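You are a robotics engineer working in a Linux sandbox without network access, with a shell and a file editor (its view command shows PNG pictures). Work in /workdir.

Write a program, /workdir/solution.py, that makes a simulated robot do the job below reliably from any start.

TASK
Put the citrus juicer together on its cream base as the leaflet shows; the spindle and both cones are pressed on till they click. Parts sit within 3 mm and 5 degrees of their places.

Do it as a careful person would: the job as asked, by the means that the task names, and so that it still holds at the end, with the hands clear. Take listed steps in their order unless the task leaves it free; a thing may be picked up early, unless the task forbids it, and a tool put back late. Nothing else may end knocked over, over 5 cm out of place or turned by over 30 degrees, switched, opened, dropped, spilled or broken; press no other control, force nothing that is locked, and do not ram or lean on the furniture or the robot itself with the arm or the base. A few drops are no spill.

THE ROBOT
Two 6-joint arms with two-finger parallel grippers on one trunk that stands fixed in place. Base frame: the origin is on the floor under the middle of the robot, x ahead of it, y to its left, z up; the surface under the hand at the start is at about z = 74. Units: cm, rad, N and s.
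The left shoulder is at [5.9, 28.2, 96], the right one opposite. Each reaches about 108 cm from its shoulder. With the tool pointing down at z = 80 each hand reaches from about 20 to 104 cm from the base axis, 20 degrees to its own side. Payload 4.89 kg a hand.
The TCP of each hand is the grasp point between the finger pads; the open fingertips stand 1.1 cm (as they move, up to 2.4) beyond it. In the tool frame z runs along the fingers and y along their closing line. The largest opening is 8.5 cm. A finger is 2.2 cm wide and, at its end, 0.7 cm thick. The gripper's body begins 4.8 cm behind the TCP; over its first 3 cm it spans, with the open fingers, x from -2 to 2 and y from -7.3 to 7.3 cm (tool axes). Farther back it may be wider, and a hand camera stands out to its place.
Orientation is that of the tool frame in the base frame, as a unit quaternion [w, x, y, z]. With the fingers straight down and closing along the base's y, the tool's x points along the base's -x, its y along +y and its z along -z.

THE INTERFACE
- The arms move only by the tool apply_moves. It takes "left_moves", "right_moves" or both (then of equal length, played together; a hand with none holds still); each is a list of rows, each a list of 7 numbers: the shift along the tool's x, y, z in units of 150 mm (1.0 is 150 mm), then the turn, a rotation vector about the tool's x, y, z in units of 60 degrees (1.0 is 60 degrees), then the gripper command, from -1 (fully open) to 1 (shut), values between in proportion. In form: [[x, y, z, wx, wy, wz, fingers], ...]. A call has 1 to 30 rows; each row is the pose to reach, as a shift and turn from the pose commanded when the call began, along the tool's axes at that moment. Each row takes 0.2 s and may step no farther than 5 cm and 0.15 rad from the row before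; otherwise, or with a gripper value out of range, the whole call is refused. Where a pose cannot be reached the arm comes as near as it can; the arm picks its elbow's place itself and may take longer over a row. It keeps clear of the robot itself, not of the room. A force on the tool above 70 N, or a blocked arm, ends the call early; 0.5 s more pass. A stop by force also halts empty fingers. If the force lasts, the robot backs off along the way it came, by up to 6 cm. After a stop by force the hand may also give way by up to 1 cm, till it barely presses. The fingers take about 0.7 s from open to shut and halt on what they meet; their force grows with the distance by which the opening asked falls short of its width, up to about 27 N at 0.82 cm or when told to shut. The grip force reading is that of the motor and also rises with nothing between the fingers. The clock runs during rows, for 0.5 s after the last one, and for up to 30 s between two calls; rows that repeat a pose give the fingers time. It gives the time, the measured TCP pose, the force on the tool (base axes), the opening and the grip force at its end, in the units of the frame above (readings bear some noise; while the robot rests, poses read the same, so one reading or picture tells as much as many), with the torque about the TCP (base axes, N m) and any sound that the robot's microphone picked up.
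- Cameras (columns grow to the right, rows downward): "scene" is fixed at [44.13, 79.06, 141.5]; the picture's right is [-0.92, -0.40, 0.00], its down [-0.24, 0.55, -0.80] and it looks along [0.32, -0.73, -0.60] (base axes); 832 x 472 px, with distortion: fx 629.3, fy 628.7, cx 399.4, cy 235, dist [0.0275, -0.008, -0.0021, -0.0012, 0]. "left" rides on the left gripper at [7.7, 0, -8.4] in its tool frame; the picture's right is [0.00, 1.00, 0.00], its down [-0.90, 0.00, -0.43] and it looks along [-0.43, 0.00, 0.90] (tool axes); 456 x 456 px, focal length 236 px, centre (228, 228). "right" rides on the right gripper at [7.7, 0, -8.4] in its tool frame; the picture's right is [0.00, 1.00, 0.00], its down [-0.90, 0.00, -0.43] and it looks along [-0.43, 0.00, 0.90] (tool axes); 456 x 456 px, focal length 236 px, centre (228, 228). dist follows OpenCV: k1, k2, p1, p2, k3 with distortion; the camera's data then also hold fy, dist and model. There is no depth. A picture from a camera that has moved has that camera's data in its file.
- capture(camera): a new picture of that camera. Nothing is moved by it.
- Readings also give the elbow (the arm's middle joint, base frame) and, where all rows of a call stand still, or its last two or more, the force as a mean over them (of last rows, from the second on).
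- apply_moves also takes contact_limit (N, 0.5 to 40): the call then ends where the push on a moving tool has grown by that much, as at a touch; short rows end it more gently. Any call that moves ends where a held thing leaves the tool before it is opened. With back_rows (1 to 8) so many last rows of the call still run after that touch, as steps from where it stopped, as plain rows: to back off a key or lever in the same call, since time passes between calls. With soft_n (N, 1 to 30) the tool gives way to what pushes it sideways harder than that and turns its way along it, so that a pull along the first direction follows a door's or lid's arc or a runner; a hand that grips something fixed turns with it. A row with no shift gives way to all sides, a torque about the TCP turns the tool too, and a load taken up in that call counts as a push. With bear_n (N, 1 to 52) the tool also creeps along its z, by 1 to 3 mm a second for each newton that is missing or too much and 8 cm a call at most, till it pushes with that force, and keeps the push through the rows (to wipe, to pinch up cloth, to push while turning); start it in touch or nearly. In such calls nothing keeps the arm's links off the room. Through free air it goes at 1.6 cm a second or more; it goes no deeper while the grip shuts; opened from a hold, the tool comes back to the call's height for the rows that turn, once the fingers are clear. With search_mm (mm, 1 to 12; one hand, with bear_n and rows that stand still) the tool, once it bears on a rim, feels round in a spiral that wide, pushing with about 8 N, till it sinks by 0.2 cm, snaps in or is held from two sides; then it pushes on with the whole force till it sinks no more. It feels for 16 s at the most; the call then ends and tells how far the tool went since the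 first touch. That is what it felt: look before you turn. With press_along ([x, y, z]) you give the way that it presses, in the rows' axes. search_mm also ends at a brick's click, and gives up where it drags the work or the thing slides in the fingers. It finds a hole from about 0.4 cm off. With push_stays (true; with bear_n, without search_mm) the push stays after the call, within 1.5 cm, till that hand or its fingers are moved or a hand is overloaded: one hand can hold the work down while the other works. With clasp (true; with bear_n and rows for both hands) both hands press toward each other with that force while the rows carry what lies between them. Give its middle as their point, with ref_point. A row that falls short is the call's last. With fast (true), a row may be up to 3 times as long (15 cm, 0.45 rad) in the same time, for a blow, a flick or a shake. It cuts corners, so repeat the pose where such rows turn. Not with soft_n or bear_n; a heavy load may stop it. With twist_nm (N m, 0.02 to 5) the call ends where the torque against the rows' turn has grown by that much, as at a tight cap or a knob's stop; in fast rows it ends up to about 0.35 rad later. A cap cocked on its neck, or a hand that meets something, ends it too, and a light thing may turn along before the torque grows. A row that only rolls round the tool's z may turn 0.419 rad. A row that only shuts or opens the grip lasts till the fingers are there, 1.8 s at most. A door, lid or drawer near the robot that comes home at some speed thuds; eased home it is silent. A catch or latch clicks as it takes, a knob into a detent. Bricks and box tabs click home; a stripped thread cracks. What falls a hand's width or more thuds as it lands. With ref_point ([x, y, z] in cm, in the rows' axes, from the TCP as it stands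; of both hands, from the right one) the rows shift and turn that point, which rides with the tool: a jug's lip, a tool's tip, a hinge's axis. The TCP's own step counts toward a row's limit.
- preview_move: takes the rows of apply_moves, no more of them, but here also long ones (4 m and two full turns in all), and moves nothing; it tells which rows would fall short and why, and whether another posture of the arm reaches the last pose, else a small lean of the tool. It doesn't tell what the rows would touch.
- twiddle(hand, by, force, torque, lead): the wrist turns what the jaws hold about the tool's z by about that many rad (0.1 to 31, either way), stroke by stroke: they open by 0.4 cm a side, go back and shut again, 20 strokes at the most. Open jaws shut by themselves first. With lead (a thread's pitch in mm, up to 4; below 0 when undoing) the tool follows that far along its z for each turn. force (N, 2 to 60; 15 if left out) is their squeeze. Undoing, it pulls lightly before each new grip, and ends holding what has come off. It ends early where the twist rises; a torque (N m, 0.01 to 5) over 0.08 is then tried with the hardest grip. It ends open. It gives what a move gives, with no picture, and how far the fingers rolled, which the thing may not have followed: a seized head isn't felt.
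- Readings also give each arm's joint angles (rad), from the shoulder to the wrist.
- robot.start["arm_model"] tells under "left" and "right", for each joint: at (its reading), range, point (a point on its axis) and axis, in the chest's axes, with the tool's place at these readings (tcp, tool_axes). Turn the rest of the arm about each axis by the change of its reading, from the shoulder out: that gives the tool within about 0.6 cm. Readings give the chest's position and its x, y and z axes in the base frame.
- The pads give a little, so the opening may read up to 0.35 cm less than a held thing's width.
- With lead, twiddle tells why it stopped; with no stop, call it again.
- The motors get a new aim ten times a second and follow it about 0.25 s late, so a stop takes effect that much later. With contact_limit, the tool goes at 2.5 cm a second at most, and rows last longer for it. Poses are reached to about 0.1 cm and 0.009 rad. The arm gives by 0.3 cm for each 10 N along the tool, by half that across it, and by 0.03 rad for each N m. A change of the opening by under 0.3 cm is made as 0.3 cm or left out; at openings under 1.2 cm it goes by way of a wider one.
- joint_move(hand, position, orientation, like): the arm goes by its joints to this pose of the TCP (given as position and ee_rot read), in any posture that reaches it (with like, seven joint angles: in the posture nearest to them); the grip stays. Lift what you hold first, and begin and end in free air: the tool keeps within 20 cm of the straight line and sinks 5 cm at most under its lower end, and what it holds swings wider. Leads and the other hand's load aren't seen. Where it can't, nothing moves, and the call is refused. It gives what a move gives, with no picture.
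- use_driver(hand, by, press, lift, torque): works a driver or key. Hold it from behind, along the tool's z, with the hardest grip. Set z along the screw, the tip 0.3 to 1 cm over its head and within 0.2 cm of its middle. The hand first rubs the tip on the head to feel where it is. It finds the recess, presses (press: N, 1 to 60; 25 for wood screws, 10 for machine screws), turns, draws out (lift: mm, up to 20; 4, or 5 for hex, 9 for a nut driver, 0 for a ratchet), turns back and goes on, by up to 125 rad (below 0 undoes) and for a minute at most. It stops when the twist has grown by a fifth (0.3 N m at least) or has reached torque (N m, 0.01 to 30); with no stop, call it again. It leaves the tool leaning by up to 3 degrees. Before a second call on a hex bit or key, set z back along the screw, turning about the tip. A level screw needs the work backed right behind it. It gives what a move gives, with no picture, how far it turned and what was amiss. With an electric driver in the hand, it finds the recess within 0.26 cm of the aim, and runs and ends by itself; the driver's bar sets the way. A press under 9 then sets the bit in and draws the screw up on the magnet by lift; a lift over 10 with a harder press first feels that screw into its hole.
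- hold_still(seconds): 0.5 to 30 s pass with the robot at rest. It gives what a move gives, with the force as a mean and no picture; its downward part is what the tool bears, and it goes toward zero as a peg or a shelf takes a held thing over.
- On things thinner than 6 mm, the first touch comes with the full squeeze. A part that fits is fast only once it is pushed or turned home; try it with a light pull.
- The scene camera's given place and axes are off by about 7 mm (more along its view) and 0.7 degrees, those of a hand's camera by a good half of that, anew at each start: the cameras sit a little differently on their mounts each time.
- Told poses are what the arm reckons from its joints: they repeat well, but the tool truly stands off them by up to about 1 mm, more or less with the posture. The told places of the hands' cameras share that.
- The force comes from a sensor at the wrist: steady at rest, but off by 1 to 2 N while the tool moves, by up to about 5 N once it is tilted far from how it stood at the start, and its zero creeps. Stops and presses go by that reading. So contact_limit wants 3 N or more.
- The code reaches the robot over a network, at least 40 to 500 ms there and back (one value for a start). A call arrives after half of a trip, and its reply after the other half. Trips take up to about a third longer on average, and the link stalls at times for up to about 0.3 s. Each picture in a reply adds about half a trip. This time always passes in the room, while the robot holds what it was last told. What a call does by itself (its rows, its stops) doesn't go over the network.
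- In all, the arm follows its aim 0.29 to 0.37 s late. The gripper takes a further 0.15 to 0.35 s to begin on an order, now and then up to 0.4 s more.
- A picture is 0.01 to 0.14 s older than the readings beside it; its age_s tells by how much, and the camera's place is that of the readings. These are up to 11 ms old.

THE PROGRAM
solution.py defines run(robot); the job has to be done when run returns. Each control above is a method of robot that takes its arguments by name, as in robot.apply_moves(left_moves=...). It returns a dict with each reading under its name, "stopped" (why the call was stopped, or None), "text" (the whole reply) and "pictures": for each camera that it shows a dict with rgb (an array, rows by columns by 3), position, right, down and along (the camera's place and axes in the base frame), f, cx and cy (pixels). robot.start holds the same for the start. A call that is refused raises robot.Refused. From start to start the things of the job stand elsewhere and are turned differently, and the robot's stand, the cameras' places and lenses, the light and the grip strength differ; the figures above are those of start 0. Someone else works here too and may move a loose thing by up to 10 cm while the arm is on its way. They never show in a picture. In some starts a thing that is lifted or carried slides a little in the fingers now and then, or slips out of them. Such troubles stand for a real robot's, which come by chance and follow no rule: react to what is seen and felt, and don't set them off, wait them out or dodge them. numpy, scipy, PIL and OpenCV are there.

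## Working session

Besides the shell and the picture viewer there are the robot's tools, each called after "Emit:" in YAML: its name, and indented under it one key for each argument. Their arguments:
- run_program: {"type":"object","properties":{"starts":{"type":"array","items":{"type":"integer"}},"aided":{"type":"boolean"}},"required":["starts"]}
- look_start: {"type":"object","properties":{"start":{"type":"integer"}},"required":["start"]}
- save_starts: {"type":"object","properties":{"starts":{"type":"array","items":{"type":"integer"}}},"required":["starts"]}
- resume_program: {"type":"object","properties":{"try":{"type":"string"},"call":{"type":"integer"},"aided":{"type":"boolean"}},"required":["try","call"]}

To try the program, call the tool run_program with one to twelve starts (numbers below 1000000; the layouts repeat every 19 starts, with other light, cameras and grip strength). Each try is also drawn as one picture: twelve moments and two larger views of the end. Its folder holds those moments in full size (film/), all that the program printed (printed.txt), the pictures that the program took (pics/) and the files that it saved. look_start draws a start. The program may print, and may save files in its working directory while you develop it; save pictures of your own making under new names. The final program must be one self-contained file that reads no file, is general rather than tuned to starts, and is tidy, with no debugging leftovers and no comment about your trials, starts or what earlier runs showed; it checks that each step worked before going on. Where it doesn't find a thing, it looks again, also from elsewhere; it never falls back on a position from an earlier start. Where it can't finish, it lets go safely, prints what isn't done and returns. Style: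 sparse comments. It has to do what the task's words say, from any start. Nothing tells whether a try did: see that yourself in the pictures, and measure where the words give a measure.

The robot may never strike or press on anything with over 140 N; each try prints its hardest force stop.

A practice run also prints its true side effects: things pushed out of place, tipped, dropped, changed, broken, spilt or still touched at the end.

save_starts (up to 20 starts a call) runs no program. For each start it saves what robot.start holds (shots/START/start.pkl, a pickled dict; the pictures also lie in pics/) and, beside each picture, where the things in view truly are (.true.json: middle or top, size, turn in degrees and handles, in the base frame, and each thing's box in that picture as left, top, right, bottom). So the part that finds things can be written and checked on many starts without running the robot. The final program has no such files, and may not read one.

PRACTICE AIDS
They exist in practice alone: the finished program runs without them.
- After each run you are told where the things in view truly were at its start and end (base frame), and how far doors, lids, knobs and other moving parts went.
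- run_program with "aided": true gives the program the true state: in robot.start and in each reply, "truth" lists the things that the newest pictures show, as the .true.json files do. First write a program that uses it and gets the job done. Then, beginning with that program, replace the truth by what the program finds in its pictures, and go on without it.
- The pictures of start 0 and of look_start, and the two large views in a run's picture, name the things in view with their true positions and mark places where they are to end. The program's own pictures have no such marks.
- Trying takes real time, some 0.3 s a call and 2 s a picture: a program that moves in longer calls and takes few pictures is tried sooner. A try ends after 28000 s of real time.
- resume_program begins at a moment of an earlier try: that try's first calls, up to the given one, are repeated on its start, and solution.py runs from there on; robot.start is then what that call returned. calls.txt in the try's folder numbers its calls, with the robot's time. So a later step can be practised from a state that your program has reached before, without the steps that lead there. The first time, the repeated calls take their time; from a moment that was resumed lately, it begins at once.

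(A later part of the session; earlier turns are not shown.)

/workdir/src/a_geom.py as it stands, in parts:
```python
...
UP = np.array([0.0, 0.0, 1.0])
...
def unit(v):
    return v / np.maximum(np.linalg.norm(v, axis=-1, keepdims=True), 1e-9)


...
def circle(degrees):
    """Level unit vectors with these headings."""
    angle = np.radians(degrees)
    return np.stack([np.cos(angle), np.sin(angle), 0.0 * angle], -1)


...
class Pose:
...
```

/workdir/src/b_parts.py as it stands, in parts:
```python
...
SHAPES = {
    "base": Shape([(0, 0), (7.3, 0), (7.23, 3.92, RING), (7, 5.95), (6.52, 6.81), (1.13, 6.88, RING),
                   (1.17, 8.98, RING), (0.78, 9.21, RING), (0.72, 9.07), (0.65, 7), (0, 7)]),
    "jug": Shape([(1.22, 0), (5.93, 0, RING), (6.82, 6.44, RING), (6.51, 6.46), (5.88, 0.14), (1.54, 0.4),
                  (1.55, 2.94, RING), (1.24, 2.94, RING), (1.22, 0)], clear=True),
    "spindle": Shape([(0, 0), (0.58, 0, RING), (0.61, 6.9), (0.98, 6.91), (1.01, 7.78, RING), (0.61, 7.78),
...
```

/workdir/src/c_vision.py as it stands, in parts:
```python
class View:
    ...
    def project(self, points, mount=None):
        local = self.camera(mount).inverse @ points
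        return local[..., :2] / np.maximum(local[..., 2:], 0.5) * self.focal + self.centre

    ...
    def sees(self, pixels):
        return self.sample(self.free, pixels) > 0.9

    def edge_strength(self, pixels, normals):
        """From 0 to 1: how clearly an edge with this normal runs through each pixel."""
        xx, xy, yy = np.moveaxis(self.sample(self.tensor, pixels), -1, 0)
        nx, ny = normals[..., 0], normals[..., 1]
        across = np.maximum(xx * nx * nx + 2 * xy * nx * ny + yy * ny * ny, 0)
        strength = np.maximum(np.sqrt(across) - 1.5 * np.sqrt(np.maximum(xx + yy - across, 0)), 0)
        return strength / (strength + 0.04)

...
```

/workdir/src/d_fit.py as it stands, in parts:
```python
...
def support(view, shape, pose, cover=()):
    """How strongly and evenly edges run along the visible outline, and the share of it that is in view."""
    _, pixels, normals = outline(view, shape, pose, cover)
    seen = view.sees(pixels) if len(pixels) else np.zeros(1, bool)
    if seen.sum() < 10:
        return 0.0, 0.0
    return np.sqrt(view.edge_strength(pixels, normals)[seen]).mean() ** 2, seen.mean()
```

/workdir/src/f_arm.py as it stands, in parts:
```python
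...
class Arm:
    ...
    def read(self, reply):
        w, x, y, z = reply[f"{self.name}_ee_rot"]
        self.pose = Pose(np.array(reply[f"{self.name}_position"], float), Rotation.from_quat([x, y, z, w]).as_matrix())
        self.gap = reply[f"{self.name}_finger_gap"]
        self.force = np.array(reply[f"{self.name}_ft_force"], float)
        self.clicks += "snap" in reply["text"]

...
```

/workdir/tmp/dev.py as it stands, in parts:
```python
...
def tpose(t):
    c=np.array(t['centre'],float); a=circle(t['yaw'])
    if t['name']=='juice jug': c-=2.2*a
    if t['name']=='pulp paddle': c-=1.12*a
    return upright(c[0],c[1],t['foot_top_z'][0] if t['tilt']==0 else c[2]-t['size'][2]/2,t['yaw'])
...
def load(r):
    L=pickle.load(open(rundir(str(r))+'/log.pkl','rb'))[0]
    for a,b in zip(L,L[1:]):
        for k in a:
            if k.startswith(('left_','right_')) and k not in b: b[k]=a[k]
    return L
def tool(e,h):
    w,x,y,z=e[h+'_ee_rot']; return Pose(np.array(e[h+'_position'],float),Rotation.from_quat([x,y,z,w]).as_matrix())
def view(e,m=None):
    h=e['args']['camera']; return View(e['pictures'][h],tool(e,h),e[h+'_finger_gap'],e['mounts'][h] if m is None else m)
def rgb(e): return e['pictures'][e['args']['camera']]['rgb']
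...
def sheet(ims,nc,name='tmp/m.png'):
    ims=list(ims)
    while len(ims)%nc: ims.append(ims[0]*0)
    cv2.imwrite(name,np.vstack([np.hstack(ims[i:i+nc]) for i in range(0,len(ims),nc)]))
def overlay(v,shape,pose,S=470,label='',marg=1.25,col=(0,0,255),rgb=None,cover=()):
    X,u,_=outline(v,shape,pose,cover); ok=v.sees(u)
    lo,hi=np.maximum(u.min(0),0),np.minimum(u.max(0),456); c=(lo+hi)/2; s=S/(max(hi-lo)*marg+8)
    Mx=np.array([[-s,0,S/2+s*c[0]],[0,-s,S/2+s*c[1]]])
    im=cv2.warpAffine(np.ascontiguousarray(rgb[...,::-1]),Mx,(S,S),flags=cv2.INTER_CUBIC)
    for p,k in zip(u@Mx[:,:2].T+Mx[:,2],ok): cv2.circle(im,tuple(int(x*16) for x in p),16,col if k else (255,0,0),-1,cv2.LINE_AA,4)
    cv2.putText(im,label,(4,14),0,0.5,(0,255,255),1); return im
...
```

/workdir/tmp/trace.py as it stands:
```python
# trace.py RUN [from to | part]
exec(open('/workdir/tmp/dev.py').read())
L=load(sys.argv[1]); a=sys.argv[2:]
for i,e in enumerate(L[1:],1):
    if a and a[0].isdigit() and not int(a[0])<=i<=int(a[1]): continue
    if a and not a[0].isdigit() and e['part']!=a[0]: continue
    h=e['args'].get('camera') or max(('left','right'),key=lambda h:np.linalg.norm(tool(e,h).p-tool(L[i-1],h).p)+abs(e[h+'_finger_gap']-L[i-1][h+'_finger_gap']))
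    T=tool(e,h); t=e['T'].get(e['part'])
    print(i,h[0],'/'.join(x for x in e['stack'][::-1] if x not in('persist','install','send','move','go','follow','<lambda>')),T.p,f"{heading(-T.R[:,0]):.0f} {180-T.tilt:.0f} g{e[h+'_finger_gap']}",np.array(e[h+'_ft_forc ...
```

```bash
cd /workdir; python3 tmp/drops.py 1 6 7 8 10 11 13 16 | grep -v "CATCH.*lid" | cut -c1-190; python3 tmp/drops.py 10 | grep -c "CATCH.*lid"; python3 - <<'E'
exec(open('/workdir/tmp/dev.py').read())
L=load(10); last=None
for e in L[1:]:
    T=e['T']; b=np.array(T['base']['centre'])
    s=' '.join(f"{k[:3]}{(tpose(T[k]).p-b)[:2].round(1)}" for k in ('jug','sieve','basket') if np.linalg.norm((tpose(T[k]).p-b)[:2])<1)+str(b[:2])
    if s!=last: print(e['n'],e['part'],e['stack'][:3],s)
    last=s
E
```

```text
==
  1
  DROP 132 basket put_on/pick tool [59.57 -6.19 77.28]->[59.54 -6.17 79.3 ] from [59.56 -6.2  74.11] to [59.5 -6.2 75.7] tilt 0
  CATCH 219 small cone 1.3
  CATCH 222 small cone 1.3
==
  6
  MOVE 179 small cone [ 91.4 -14.2  75.8]->[ 92.5 -16.9  75.8] put_on/pick/travel
  MOVE 180 small cone [ 92.5 -16.9  75.8]->[ 93.9 -20.1  75.8] put_on/pick/sight/look
==
  7
  MOVE 235 lid [ 95.5 -32.5  79. ]->[ 95.  -34.8  79. ] put_on/pick/travel
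  MOVE 237 lid [ 94.7 -35.9  79. ]->[ 94.2 -38.2  79. ] put_on/pick
==
  8
  SLIDE 61 jug [0.18 0.01 0.2 ] err [ 0.26  0.18 -0.05] tilt 2.7/0
  CATCH 63 jug 1.8
  SLIDE 164 paddle [-0.09 -0.07  0.28] err [ 0.09  0.01 -0.18] tilt 0.3/0
  CATCH 166 paddle 2.7
==
  10
  SLIDE 58 jug [0.32 0.04 0.19] err [-0.27 -0.21 -0.18] tilt 2.5/0
  CATCH 60 jug 1.5
  CATCH 63 jug 1.7
  CATCH 66 jug 1.7
  CATCH 69 jug 1.6
  CATCH 72 jug 1.2
  CATCH 75 jug 1.4
  CATCH 78 jug 1.5
  CATCH 81 jug 1.7
  CATCH 84 jug 1.7
  CATCH 87 jug 1.7
  CATCH 90 jug 1.7
  CATCH 93 jug 1.6
  CATCH 96 jug 1.5
  CATCH 99 jug 1.2
  DROP 175 basket put_on/bring/travel tool [ 73.07 -22.63  79.16]->[ 73.02 -22.79  89.6 ] from [ 72.85 -19.75  73.96] to [ 73.9 -23.2  75.7] tilt 0
  DROP 227 paddle put_on/bring/travel tool [ 94.71 -13.91  80.84]->[ 94.77 -13.93  91.87] from [ 95.02 -13.81  73.99] to [ 93.  -13.5  75.6] tilt 0
  DROP 255 paddle put_on/bring/travel tool [ 93.84 -13.84  80.91]->[ 93.74 -13.86  99.27] from [ 94.12 -13.79  73.98] to [ 97.7 -11.3  75.6] tilt 0
  CATCH 288 paddle 1.6
  CATCH 291 paddle 1.6
  CATCH 294 paddle 1.3
  CATCH 297 paddle 1.5
  CATCH 300 paddle 1.9
  CATCH 303 paddle 1.0
  CATCH 306 paddle 1.0
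  CATCH 309 paddle 0.6
  SLIDE 396 lid [-0.1  -0.05 -0.02] err [ 0.35  0.26 -0.31] tilt 0.2/4
  DROP 457 lid free_hands tool [ 61.56  -7.85 108.28]->[ 89.33 -28.13 108.34] from [ 91.43 -29.5   73.95] to [ 80.6 -29.4  79. ] tilt 0
==
  11
  SLIDE 103 spindle [0.07 0.03 2.14] err [-0.1  -0.06 -0.01] tilt 0.2/0
==
  13
  DROP 180 small cone put_on/bring/travel tool [92.94 -7.21 78.85]->[92.97 -7.21 96.18] from [93.35 -7.02 73.96] to [94.2 -6.3 75.8] tilt 0
==
  16
  DROP 54 small cone make_handy/put_aside/bring/travel tool [91.84  1.92 78.8 ]->[91.85  1.96 86.96] from [92.15  1.62 73.96] to [97.1  4.2 75.8] tilt 0
  SLIDE 108 jug [0. 0. 0.] err [ 16.88  31.48 -11.73] tilt 0.0/0
  SLIDE 338 lid [ 0.22  0.02 -0.34] err [-0.4  -0.18  0.16] tilt 0.9/0
18
1 None ['send', 'move', 'go'] [71.7 -1.4]
57 jug ['send', 'move', 'go'] jug[-0.1  0. ][71.7 -1.4]
59 jug ['send', 'move', 'go'] jug[0.2 0.2][71.7 -1.4]
60 jug ['send', 'move', 'lower'] jug[0.1 0. ][71.7 -1.4]
61 jug ['send', 'move', 'go'] jug[0.1 0.2][71.7 -1.4]
62 jug ['send', 'move', 'go'] jug[0.2 0. ][71.7 -1.4]
64 jug ['send', 'move', 'go'] jug[0.2 0.1][71.7 -1.4]
65 jug ['send', 'move', 'go'] jug[0.2 0.2][71.7 -1.4]
66 jug ['send', 'move', 'lower'] jug[0.2 0.1][71.7 -1.4]
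67 jug ['send', 'move', 'go'] jug[0.2 0.2][71.7 -1.4]
68 jug ['send', 'move', 'go'] jug[0.1 0.2][71.7 -1.4]
69 jug ['send', 'move', 'lower'] jug[0.  0.1][71.7 -1.4]
70 jug ['send', 'move', 'go'] jug[0.  0.2][71.7 -1.4]
72 jug ['send', 'move', 'lower'] jug[0. 0.][71.7 -1.4]
73 jug ['send', 'move', 'go'] jug[0.  0.1][71.7 -1.4]
74 jug ['send', 'move', 'go'] jug[ 0.1 -0.1][71.7 -1.4]
75 jug ['send', 'move', 'lower'] jug[ 0.  -0.1][71.7 -1.4]
76 jug ['send', 'move', 'go'] jug[ 0.1 -0.1][71.7 -1.4]
77 jug ['send', 'move', 'go'] jug[0.1 0. ][71.7 -1.4]
79 jug ['send', 'move', 'go'] jug[0.2 0. ][71.7 -1.4]
80 jug ['send', 'move', 'go'] jug[0.2 0.1][71.7 -1.4]
81 jug ['send', 'move', 'lower'] jug[0.3 0.1][71.7 -1.4]
82 jug ['send', 'move', 'go'] jug[0.2 0.1][71.7 -1.4]
83 jug ['send', 'move', 'go'] jug[0.2 0.3][71.7 -1.4]
87 jug ['send', 'move', 'lower'] jug[0.1 0.3][71.7 -1.4]
89 jug ['send', 'move', 'go'] jug[0.  0.3][71.7 -1.4]
92 jug ['send', 'move', 'go'] jug[-0.1  0.3][71.7 -1.4]
93 jug ['send', 'move', 'lower'] jug[-0.1  0.2][71.7 -1.4]
94 jug ['send', 'move', 'go'] jug[-0.2  0.2][71.7 -1.4]
96 jug ['send', 'move', 'lower'] jug[-0.2  0.1][71.7 -1.4]
97 jug ['send', 'move', 'go'] jug[-0.1  0.1][71.7 -1.4]
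98 jug ['send', 'move', 'go'] jug[-0.3  0.1][71.7 -1.4]
99 jug ['send', 'move', 'lower'] jug[-0.1  0. ][71.7 -1.4]
100 jug ['send', 'move', 'go'] jug[-0.2  0.1][71.7 -1.4]
101 jug ['send', 'move', 'go'] jug[-0.1 -0.1][71.7 -1.4]
102 jug ['send', 'move', 'lower'] jug[0. 0.][71.7 -1.4]
150 sieve ['send', 'move', 'go'] jug[0. 0.] sie[ 0.  -0.1][71.7 -1.4]
152 sieve ['send', 'move', 'go'] jug[0. 0.] sie[0.  0.1][71.7 -1.4]
154 sieve ['send', 'move', 'lower'] jug[0. 0.] sie[0.1 0. ][71.7 -1.4]
205 basket ['send', 'move', 'go'] jug[0. 0.] sie[0.1 0. ] bas[0. 0.][71.7 -1.4]
295 paddle ['send', 'move', 'go'] jug[0. 0.] sie[0. 0.] bas[0. 0.][71.7 -1.4]
298 paddle ['send', 'move', 'go'] jug[-0.1  0. ] sie[0.  0.1] bas[0. 0.][71.7 -1.4]
299 paddle ['send', 'move', 'go'] jug[-0.1  0. ] sie[0.  0.1] bas[-0.1  0.1][71.7 -1.4]
300 paddle ['send', 'move', 'lower'] jug[-0.1  0. ] sie[0.  0.1] bas[0. 0.][71.7 -1.4]
301 paddle ['send', 'move', 'go'] jug[-0.1  0. ] sie[-0.1  0.1] bas[-0.1  0.1][71.7 -1.4]
302 paddle ['send', 'move', 'go'] jug[-0.1  0. ] sie[0.  0.1] bas[-0.1  0.1][71.7 -1.4]
303 paddle ['send', 'move', 'lower'] jug[-0.1  0. ] sie[-0.1  0.1] bas[-0.1  0.1][71.7 -1.4]
304 paddle ['send', 'move', 'go'] jug[-0.1  0. ] sie[-0.1  0. ] bas[-0.1  0. ][71.7 -1.4]
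308 paddle ['send', 'move', 'go'] jug[-0.1  0. ] sie[0. 0.] bas[0. 0.][71.7 -1.4]
309 paddle ['send', 'move', 'lower'] jug[-0.1  0. ] sie[0. 0.] bas[-0.1  0. ][71.7 -1.4]
310 paddle ['send', 'grip', 'release'] jug[-0.1  0. ] sie[-0.1  0. ] bas[-0.1  0. ][71.7 -1.4]
408 lid ['send', 'move', 'lower'] jug[-0.1  0. ] sie[-0.1  0.1] bas[-0.1  0.1][71.7 -1.4]
417 lid ['send', 'move', 'lower'] jug[-0.1  0. ] sie[0.  0.1] bas[0.  0.2][71.7 -1.4]
423 lid ['send', 'move', 'lower'] jug[-0.1  0.1] sie[0.  0.1] bas[0.  0.2][71.7 -1.4]
490 lid ['send', 'move', 'lower'] jug[-0.1  0.1] sie[0.  0.2] bas[0.  0.3][71.7 -1.4]
```

```bash
cd /workdir; python3 - <<'E'
exec(open('/workdir/tmp/dev.py').read())
ims=[]
for r,i in ((10,58),(8,61),(16,108),(10,396),(16,338),(10,488)):
    L=load(r)
    while L[i]['call']!='capture': i-=1
    e=L[i]; nm=e['part']; p=Pose(*L[i+1]['poses'][nm]) if L[i+1]['poses'][nm][0][2]>80 else tool(e,e['args']['camera'])@Pose(*e['load'][1:3]); v=view(e)
    print(r,i,e['stack'][1],p.p,p.tilt,support(v,SHAPES[nm],p),e['T'][nm],tool(e,e['args']['camera']).p,tool(e,e['args']['camera']).tilt,e[e['args']['camera']+'_finger_gap'],e['load'][1])
    ims.append(overlay(v,SHAPES[nm],p,S=460,marg=1.05,label=f"{r} {i}",rgb=rgb(e)))
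sheet(ims,3)
E
python3 tmp/trace.py 10 385 400 | cut -c1-150
```

```text
10 58 bring [71.33 -1.61 85.42] 2.480909101986636 (np.float64(0.23145871369460105), np.float64(0.6553846153846153)) {'name': 'juice jug', 'centre': [71.6, -3.6, 88.8], 'size': [17.8, 13.4, 6.5], 'yaw': -90.0, 'tilt': 0, 'foot_top_z': [85.6, 92.1]} [71.58 -1.46 88.79] 179.74373067208867 3.13 [-0.02 -0.    3.18]
8 61 bring [79.23 -1.72 85.35] 2.6523481769276356 (np.float64(0.2911322710977162), np.float64(0.6424242424242425)) {'name': 'juice jug', 'centre': [78.9, -4.1, 88.7], 'size': [17.8, 13.4, 6.5], 'yaw': -92.0, 'tilt': 0, 'foot_top_z': [85.4, 92.0]} [79.22 -1.73 88.8 ] 175.02172178816937 3.12 [ 0.13 -0.    3.24]
16 108 bring [77.84  4.35 85.67] 0.1359798078165661 (np.float64(0.12806934254834476), np.float64(0.6319018404907976)) {'name': 'juice jug', 'centre': [77.9, 2.1, 89.0], 'size': [17.8, 13.4, 6.5], 'yaw': -91.0, 'tilt': 0, 'foot_top_z': [85.7, 92.3]} [78.01  4.39 88.94] 174.79644075511757 3.17 [ 0.12 -0.    3.28]
10 396 bring [71.75 -1.44 98.69] 0.19498273685341075 (np.float64(0.2480415909171946), np.float64(0.777292576419214)) {'name': 'dome lid', 'centre': [71.4, -1.7, 104.0], 'size': [14.5, 14.5, 10.0], 'yaw': -62.0, 'tilt': 4, 'foot_top_z': [98.3, 109.6]} [ 71.64  -1.42 109.64] 180.0 2.52 [ 0.    0.   10.97]
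16 338 bring [77.5   4.22 98.96] 0.9116640719009569 (np.float64(0.2861221042837265), np.float64(0.8122448979591836)) {'name': 'dome lid', 'centre': [77.9, 4.4, 103.8], 'size': [14.5, 14.5, 10.0], 'yaw': -63.0, 'tilt': 0, 'foot_top_z': [98.8, 108.8]} [ 77.25   4.08 109.89] 160.07432052500678 2.56 [ 3.24 -0.02 10.71]
10 487 bring [71.64 -1.25 98.94] 0.3725251632309411 (np.float64(0.4926428934171851), np.float64(0.7807017543859649)) {'name': 'dome lid', 'centre': [71.7, -1.1, 104.0], 'size': [14.5, 14.5, 10.0], 'yaw': -51.0, 'tilt': 2, 'foot_top_z': [98.7, 109.2]} [ 71.7   -1.26 109.71] 179.51395384412493 2.48 [-0.07  0.02 10.97]
385 r put_on/pick/travel [ 91.38 -29.49  90.9 ] -0 0 g4.36 [-1. -0.  0.] (array([ 91.4, -29.4,  74. ]), 0)
386 r put_on/pick/sight/look [ 91.38 -29.49  90.9 ] -0 0 g4.36 [-1. -0.  0.] (array([ 91.4, -29.4,  74. ]), 0)
387 r put_on/pick [ 91.38 -29.5   87.84] -0 0 g4.36 [-0. -0.  1.] (array([ 91.4, -29.4,  74. ]), 0)
388 r put_on/pick/sight/look [ 91.38 -29.5   87.84] -0 0 g4.36 [-0. -0.  1.] (array([ 91.4, -29.4,  74. ]), 0)
389 r put_on/pick [ 91.42 -29.41  87.77] 0 0 g4.36 [-0. -0.  0.] (array([ 91.4, -29.4,  74. ]), 0)
390 r put_on/pick [ 91.45 -29.52  84.92] -0 0 g4.36 [-0.  0.  0.] (array([ 91.4, -29.4,  74. ]), 0)
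391 r put_on/pick/sight/look [ 91.45 -29.52  84.92] -0 0 g4.36 [-0.  0.  0.] (array([ 91.4, -29.4,  74. ]), 0)
392 r put_on/pick/grip [ 91.45 -29.52  84.92] -0 0 g2.56 [-0. -0.  1.] (array([ 91.4, -29.5,  74. ]), 0)
393 r put_on/pick [ 91.42 -29.53  86.9 ] -0 0 g2.56 [ 0. -1. -1.] (array([ 91.4, -29.5,  76. ]), 0)
394 r put_on/bring/travel [ 91.33 -29.59 109.62] -0 15 g2.56 [-1. -0. -2.] (array([ 92.8, -29.3,  98.9]), 15)
395 r put_on/bring/travel [ 71.64  -1.42 109.64] 20 0 g2.52 [-0. -0. -1.] (array([71.4, -1.7, 99. ]), 4)
396 r put_on/bring/look [ 71.64  -1.42 109.64] 20 0 g2.52 [-0. -0. -1.] (array([71.4, -1.7, 99. ]), 4)
397 r put_on/lower [ 71.59  -1.41 109.61] 20 0 g2.52 [-0. -0. -1.] (array([71.3, -1.7, 98.9]), 4)
398 r put_on/lower [ 71.49  -1.46 104.64] 20 0 g2.52 [-0.  0. -0.] (array([71.2, -1.7, 94. ]), 4)
399 r put_on/lower [ 71.55  -1.46 100.77] 20 0 g2.52 [-0. -0.  2.] (array([71.3, -1.7, 90.1]), 4) stopped in row 19 (right hand): the force on the t
400 r put_on/lower [ 71.55  -1.47 101.31] 20 0 g2.52 [-0. -0. -1.] (array([71.3, -1.7, 90.6]), 4)
```

View /workdir/tmp/m.png

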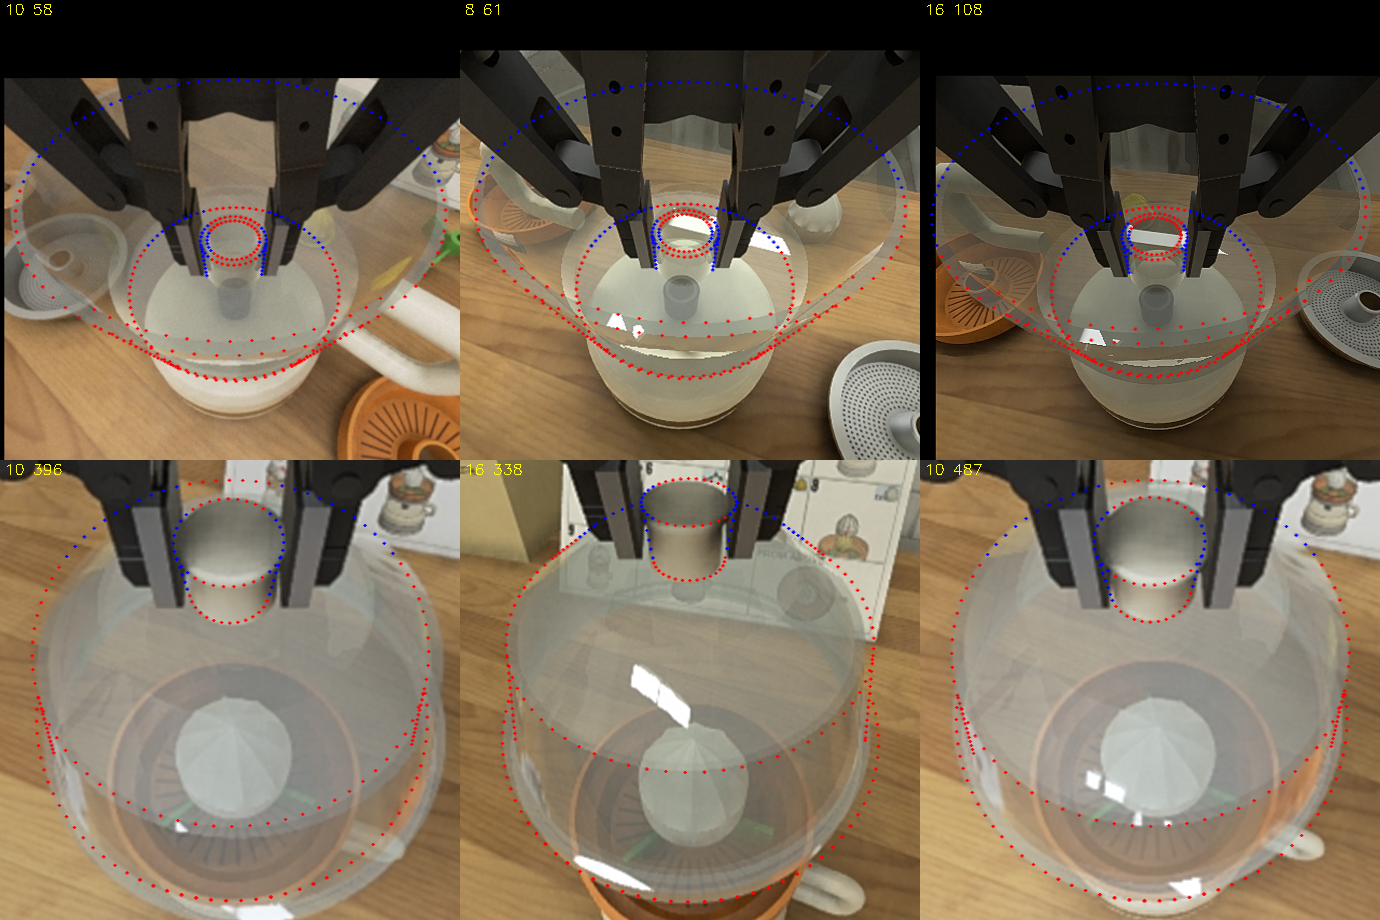

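```bash
cd /workdir; python3 tmp/trace.py 10 280 310 | cut -c1-150 | grep -v "lower.*)$"; python3 - <<'E'
exec(open('/workdir/tmp/dev.py').read())
ims=[]
L=load(10); print(Pose(*L[286]['poses']['paddle']).p,Pose(*L[286]['poses']['paddle']).tilt)
L=load(8)
for e in L:
    if e['call']=='capture' and e['part']=='jug' and e['stack'][1] in('sight','inspect','bring'):
        v=view(e); im=overlay(v,SHAPES['jug'],tpose(e['T']['jug']),S=680,marg=1.05,label=str(e['n']),rgb=rgb(e)); ims.append(im)
sheet([ims[0],ims[2],ims[3],ims[4]],2)
E
```

```text
280 r put_on/pick/sight/look [ 98.03 -12.24  78.94] 14 20 g4.18 [-1.  0.  0.] (array([ 98.59, -11.97,  74.  ]), 0)
281 r put_on/pick/grip [ 98.04 -12.26  79.07] 13 20 g2.41 [-1.  0.  3.] (array([ 98.59, -12.07,  74.  ]), 0)
282 r put_on/pick [ 98.06 -12.25  80.91] 13 20 g2.41 [-1.  0. -1.] (array([ 98.59, -12.07,  75.9 ]), 0)
283 r put_on/bring/travel [ 92.37 -14.11  99.44] 13 20 g2.41 [-2.  1. -1.] (array([ 92.89, -13.97,  94.4 ]), 0)
284 r put_on/bring/travel [71.12 -1.69 99.53] 20 20 g2.41 [-0.  0. -0.] (array([71.66, -1.48, 94.4 ]), 0)
285 r put_on/bring/look [71.12 -1.69 99.53] 20 20 g2.41 [-0.  0. -0.] (array([71.66, -1.48, 94.4 ]), 0)
288 r put_on/lower [71.11 -1.6  93.72] 21 20 g2.41 [ 0.  1. -0.] (array([71.67, -1.36, 88.65]), 1) stopped in row 6 (right hand): the force on the to
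291 r put_on/lower [71.12 -1.66 93.74] 20 20 g2.41 [-0.  1. -0.] (array([71.67, -1.46, 88.6 ]), 0) stopped in row 5 (right hand): the force on the to
294 r put_on/lower [71.09 -1.57 93.38] 20 20 g2.41 [-1. -0. -1.] (array([71.67, -1.36, 88.3 ]), 0) stopped in row 7 (right hand): the force on the to
297 r put_on/lower [71.06 -1.59 93.63] 21 20 g2.41 [ 3. -0. -2.] (array([71.67, -1.36, 88.55]), 1) stopped in row 4 (right hand): the force on the to
300 r put_on/lower [71.07 -1.6  94.06] 20 20 g2.41 [ 3. -0. -2.] (array([71.56, -1.38, 88.95]), 1) stopped in row 4 (right hand): the force on the to
303 r put_on/lower [71.09 -1.64 93.03] 21 20 g2.41 [ 1.  3. -2.] (array([71.67, -1.46, 88.  ]), 0) stopped in row 10 (right hand): the force on the t
306 r put_on/lower [71.24 -1.65 93.06] 20 20 g2.41 [-3.  2. -1.] (array([71.77, -1.46, 88.  ]), 0) stopped in row 5 (right hand): the force on the to
309 r put_on/lower [71.33 -1.6  92.75] 20 20 g2.41 [-6.  0. -2.] (array([71.77, -1.36, 87.75]), 1) stopped in row 7 (right hand): the force on the to
310 r put_on/release/grip [71.29 -1.59 92.75] 20 20 g3.96 [-1.  0. -0.] (array([71.65, -1.29, 87.  ]), 0)
[71.78 -1.51 94.39] 0.12817820418265255
```

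View /workdir/tmp/m.png

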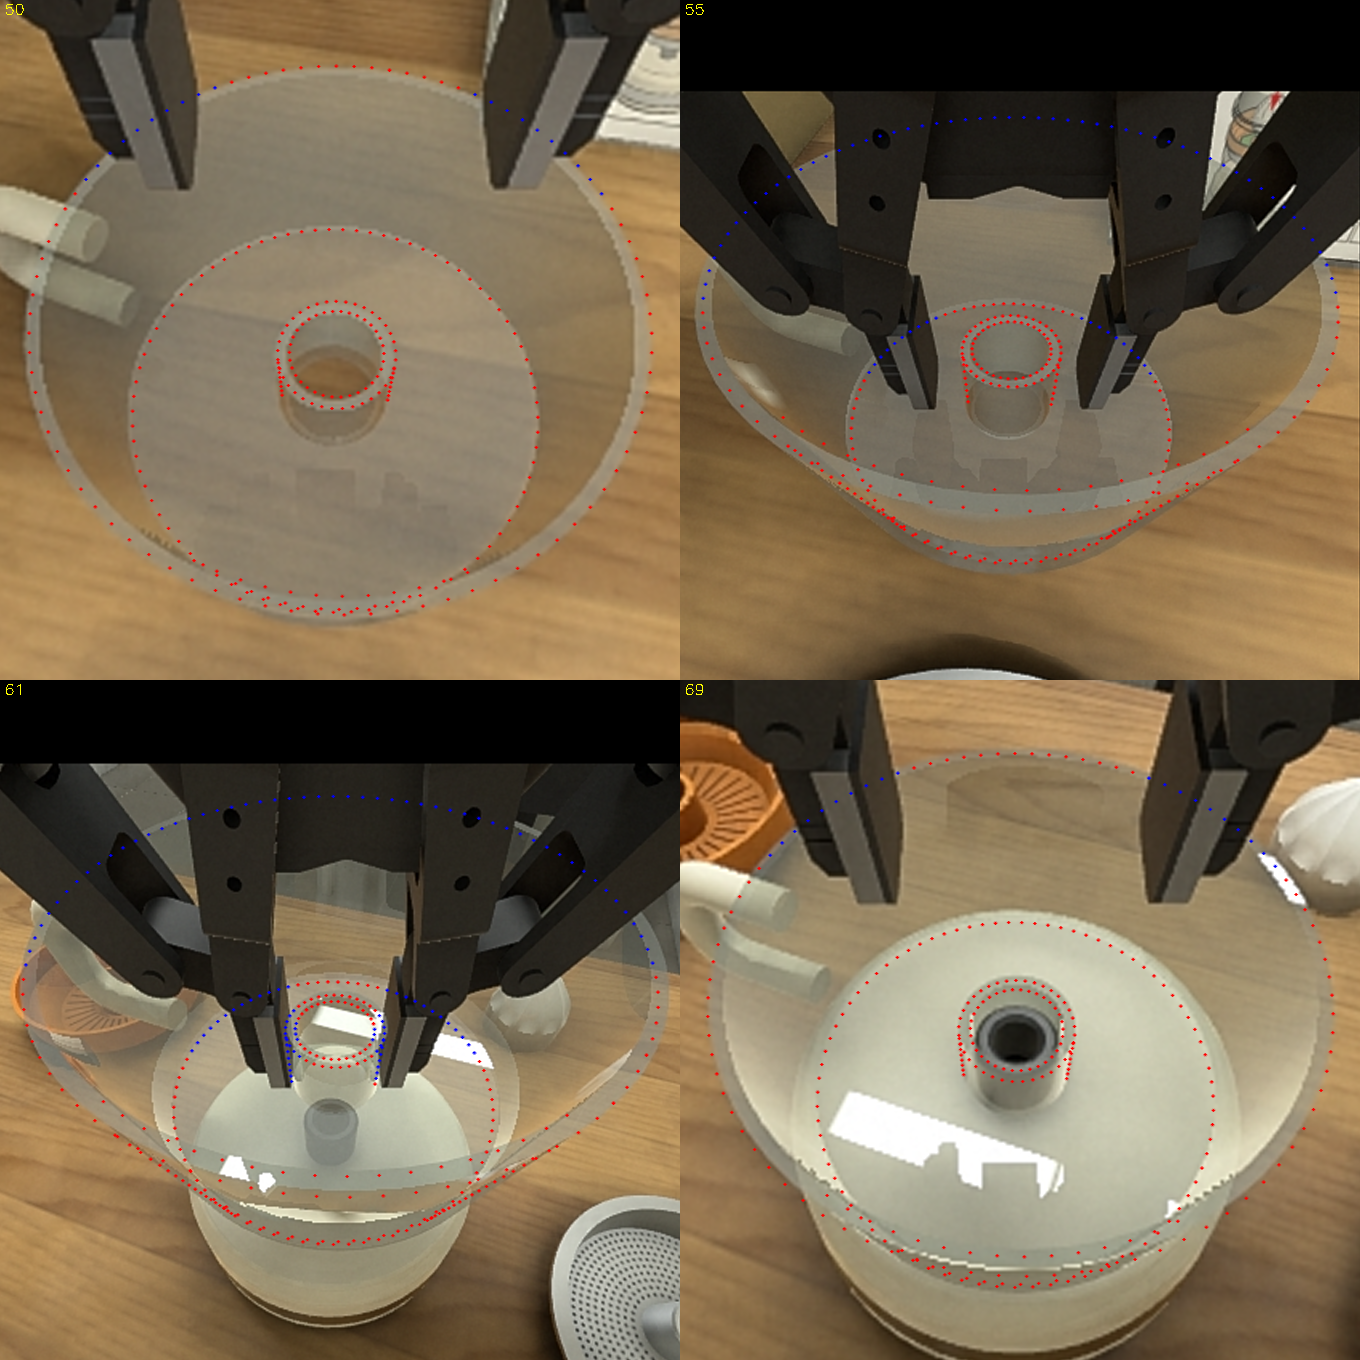

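```bash
cd /workdir; cat > tmp/jugfit.py <<'E'
exec(open('/workdir/tmp/dev.py').read())
data=[]
for r in '0 1 2 3 4 5 6 7 8 10 11 13 16'.split():
    L=load(r)
    for i,e in enumerate(L[:-1]):
        if e['call']=='capture' and e['part']=='jug' and e['stack'][1] in('inspect','bring') and e['T']['jug']['tilt']==0:
            p=tpose(e['T']['jug']); p=p+(L[-1]['poses']['base'][0]-tpose(L[-1]['T']['base']).p)
            data.append((view(e),p,e['stack'][1]))
print(len(data))
rs=np.arange(5.5,7.1,0.05); zs=np.arange(-0.4,7.2,0.1); a=np.arange(0,360,4)
ims=[]
for kind in('bring','inspect'):
  acc=np.zeros((len(zs),len(rs)));n=0
  for v,p,k in data:
    if k!=kind: continue
    n+=1
    P=rs[None,:,None,None]*circle(a)+zs[:,None,None,None]*UP
    u=v.project(p@P); nr=unit(v.project(p@(P+0.02*circle(a+90)))-u)[...,::-1]*[1,-1]
    s=v.sees(u); acc+=(np.sqrt(v.edge_strength(u,nr))*s).sum(2)/s.sum(2)
  acc=(acc/n)**2
  pk=np.argwhere((acc==cv2.dilate(acc,np.ones((3,3),np.uint8)))&(acc>0.12))
  print(kind,[(round(rs[j],2),round(zs[i],1),round(acc[i,j],2)) for i,j in pk])
E
python3 tmp/jugfit.py | sed 's/np.float64//g'
```

```text
24
bring [((6.05), (-0.1), (0.13)), ((6.05), (0.2), (0.14)), ((5.95), (0.3), (0.13)), ((5.8), (0.5), (0.13)), ((6.25), (1.3), (0.13)), ((6.25), (1.8), (0.13)), ((6.15), (2.0), (0.13)), ((6.15), (2.3), (0.13)), ((6.7), (6.4), (0.16)), ((6.75), (6.6), (0.15))]
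inspect [((6.7), (-0.4), (0.26)), ((5.9), (0.7), (0.29)), ((7.0), (3.0), (0.12)), ((7.0), (4.0), (0.13)), ((6.85), (4.5), (0.13)), ((6.85), (4.8), (0.13)), ((6.85), (6.4), (0.41))]
```

```bash
cd /workdir; python3 - <<'E'
exec(open('/workdir/tmp/dev.py').read())
ims=[]
for r in (0,2,7,8):
    L=load(r)
    e=next(e for e in L if e['call']=='capture' and e['part']=='jug' and e['stack'][1]=='bring')
    im=rgb(e)[::-1,::-1,::-1][20:400].astype(np.float32); im=np.clip((im-im.mean())*1.6+130,0,255).astype(np.uint8)
    ims.append(cv2.resize(im,None,fx=1.5,fy=1.5,interpolation=cv2.INTER_CUBIC))
sheet(ims,2)
E
```

```text
(no output)
```

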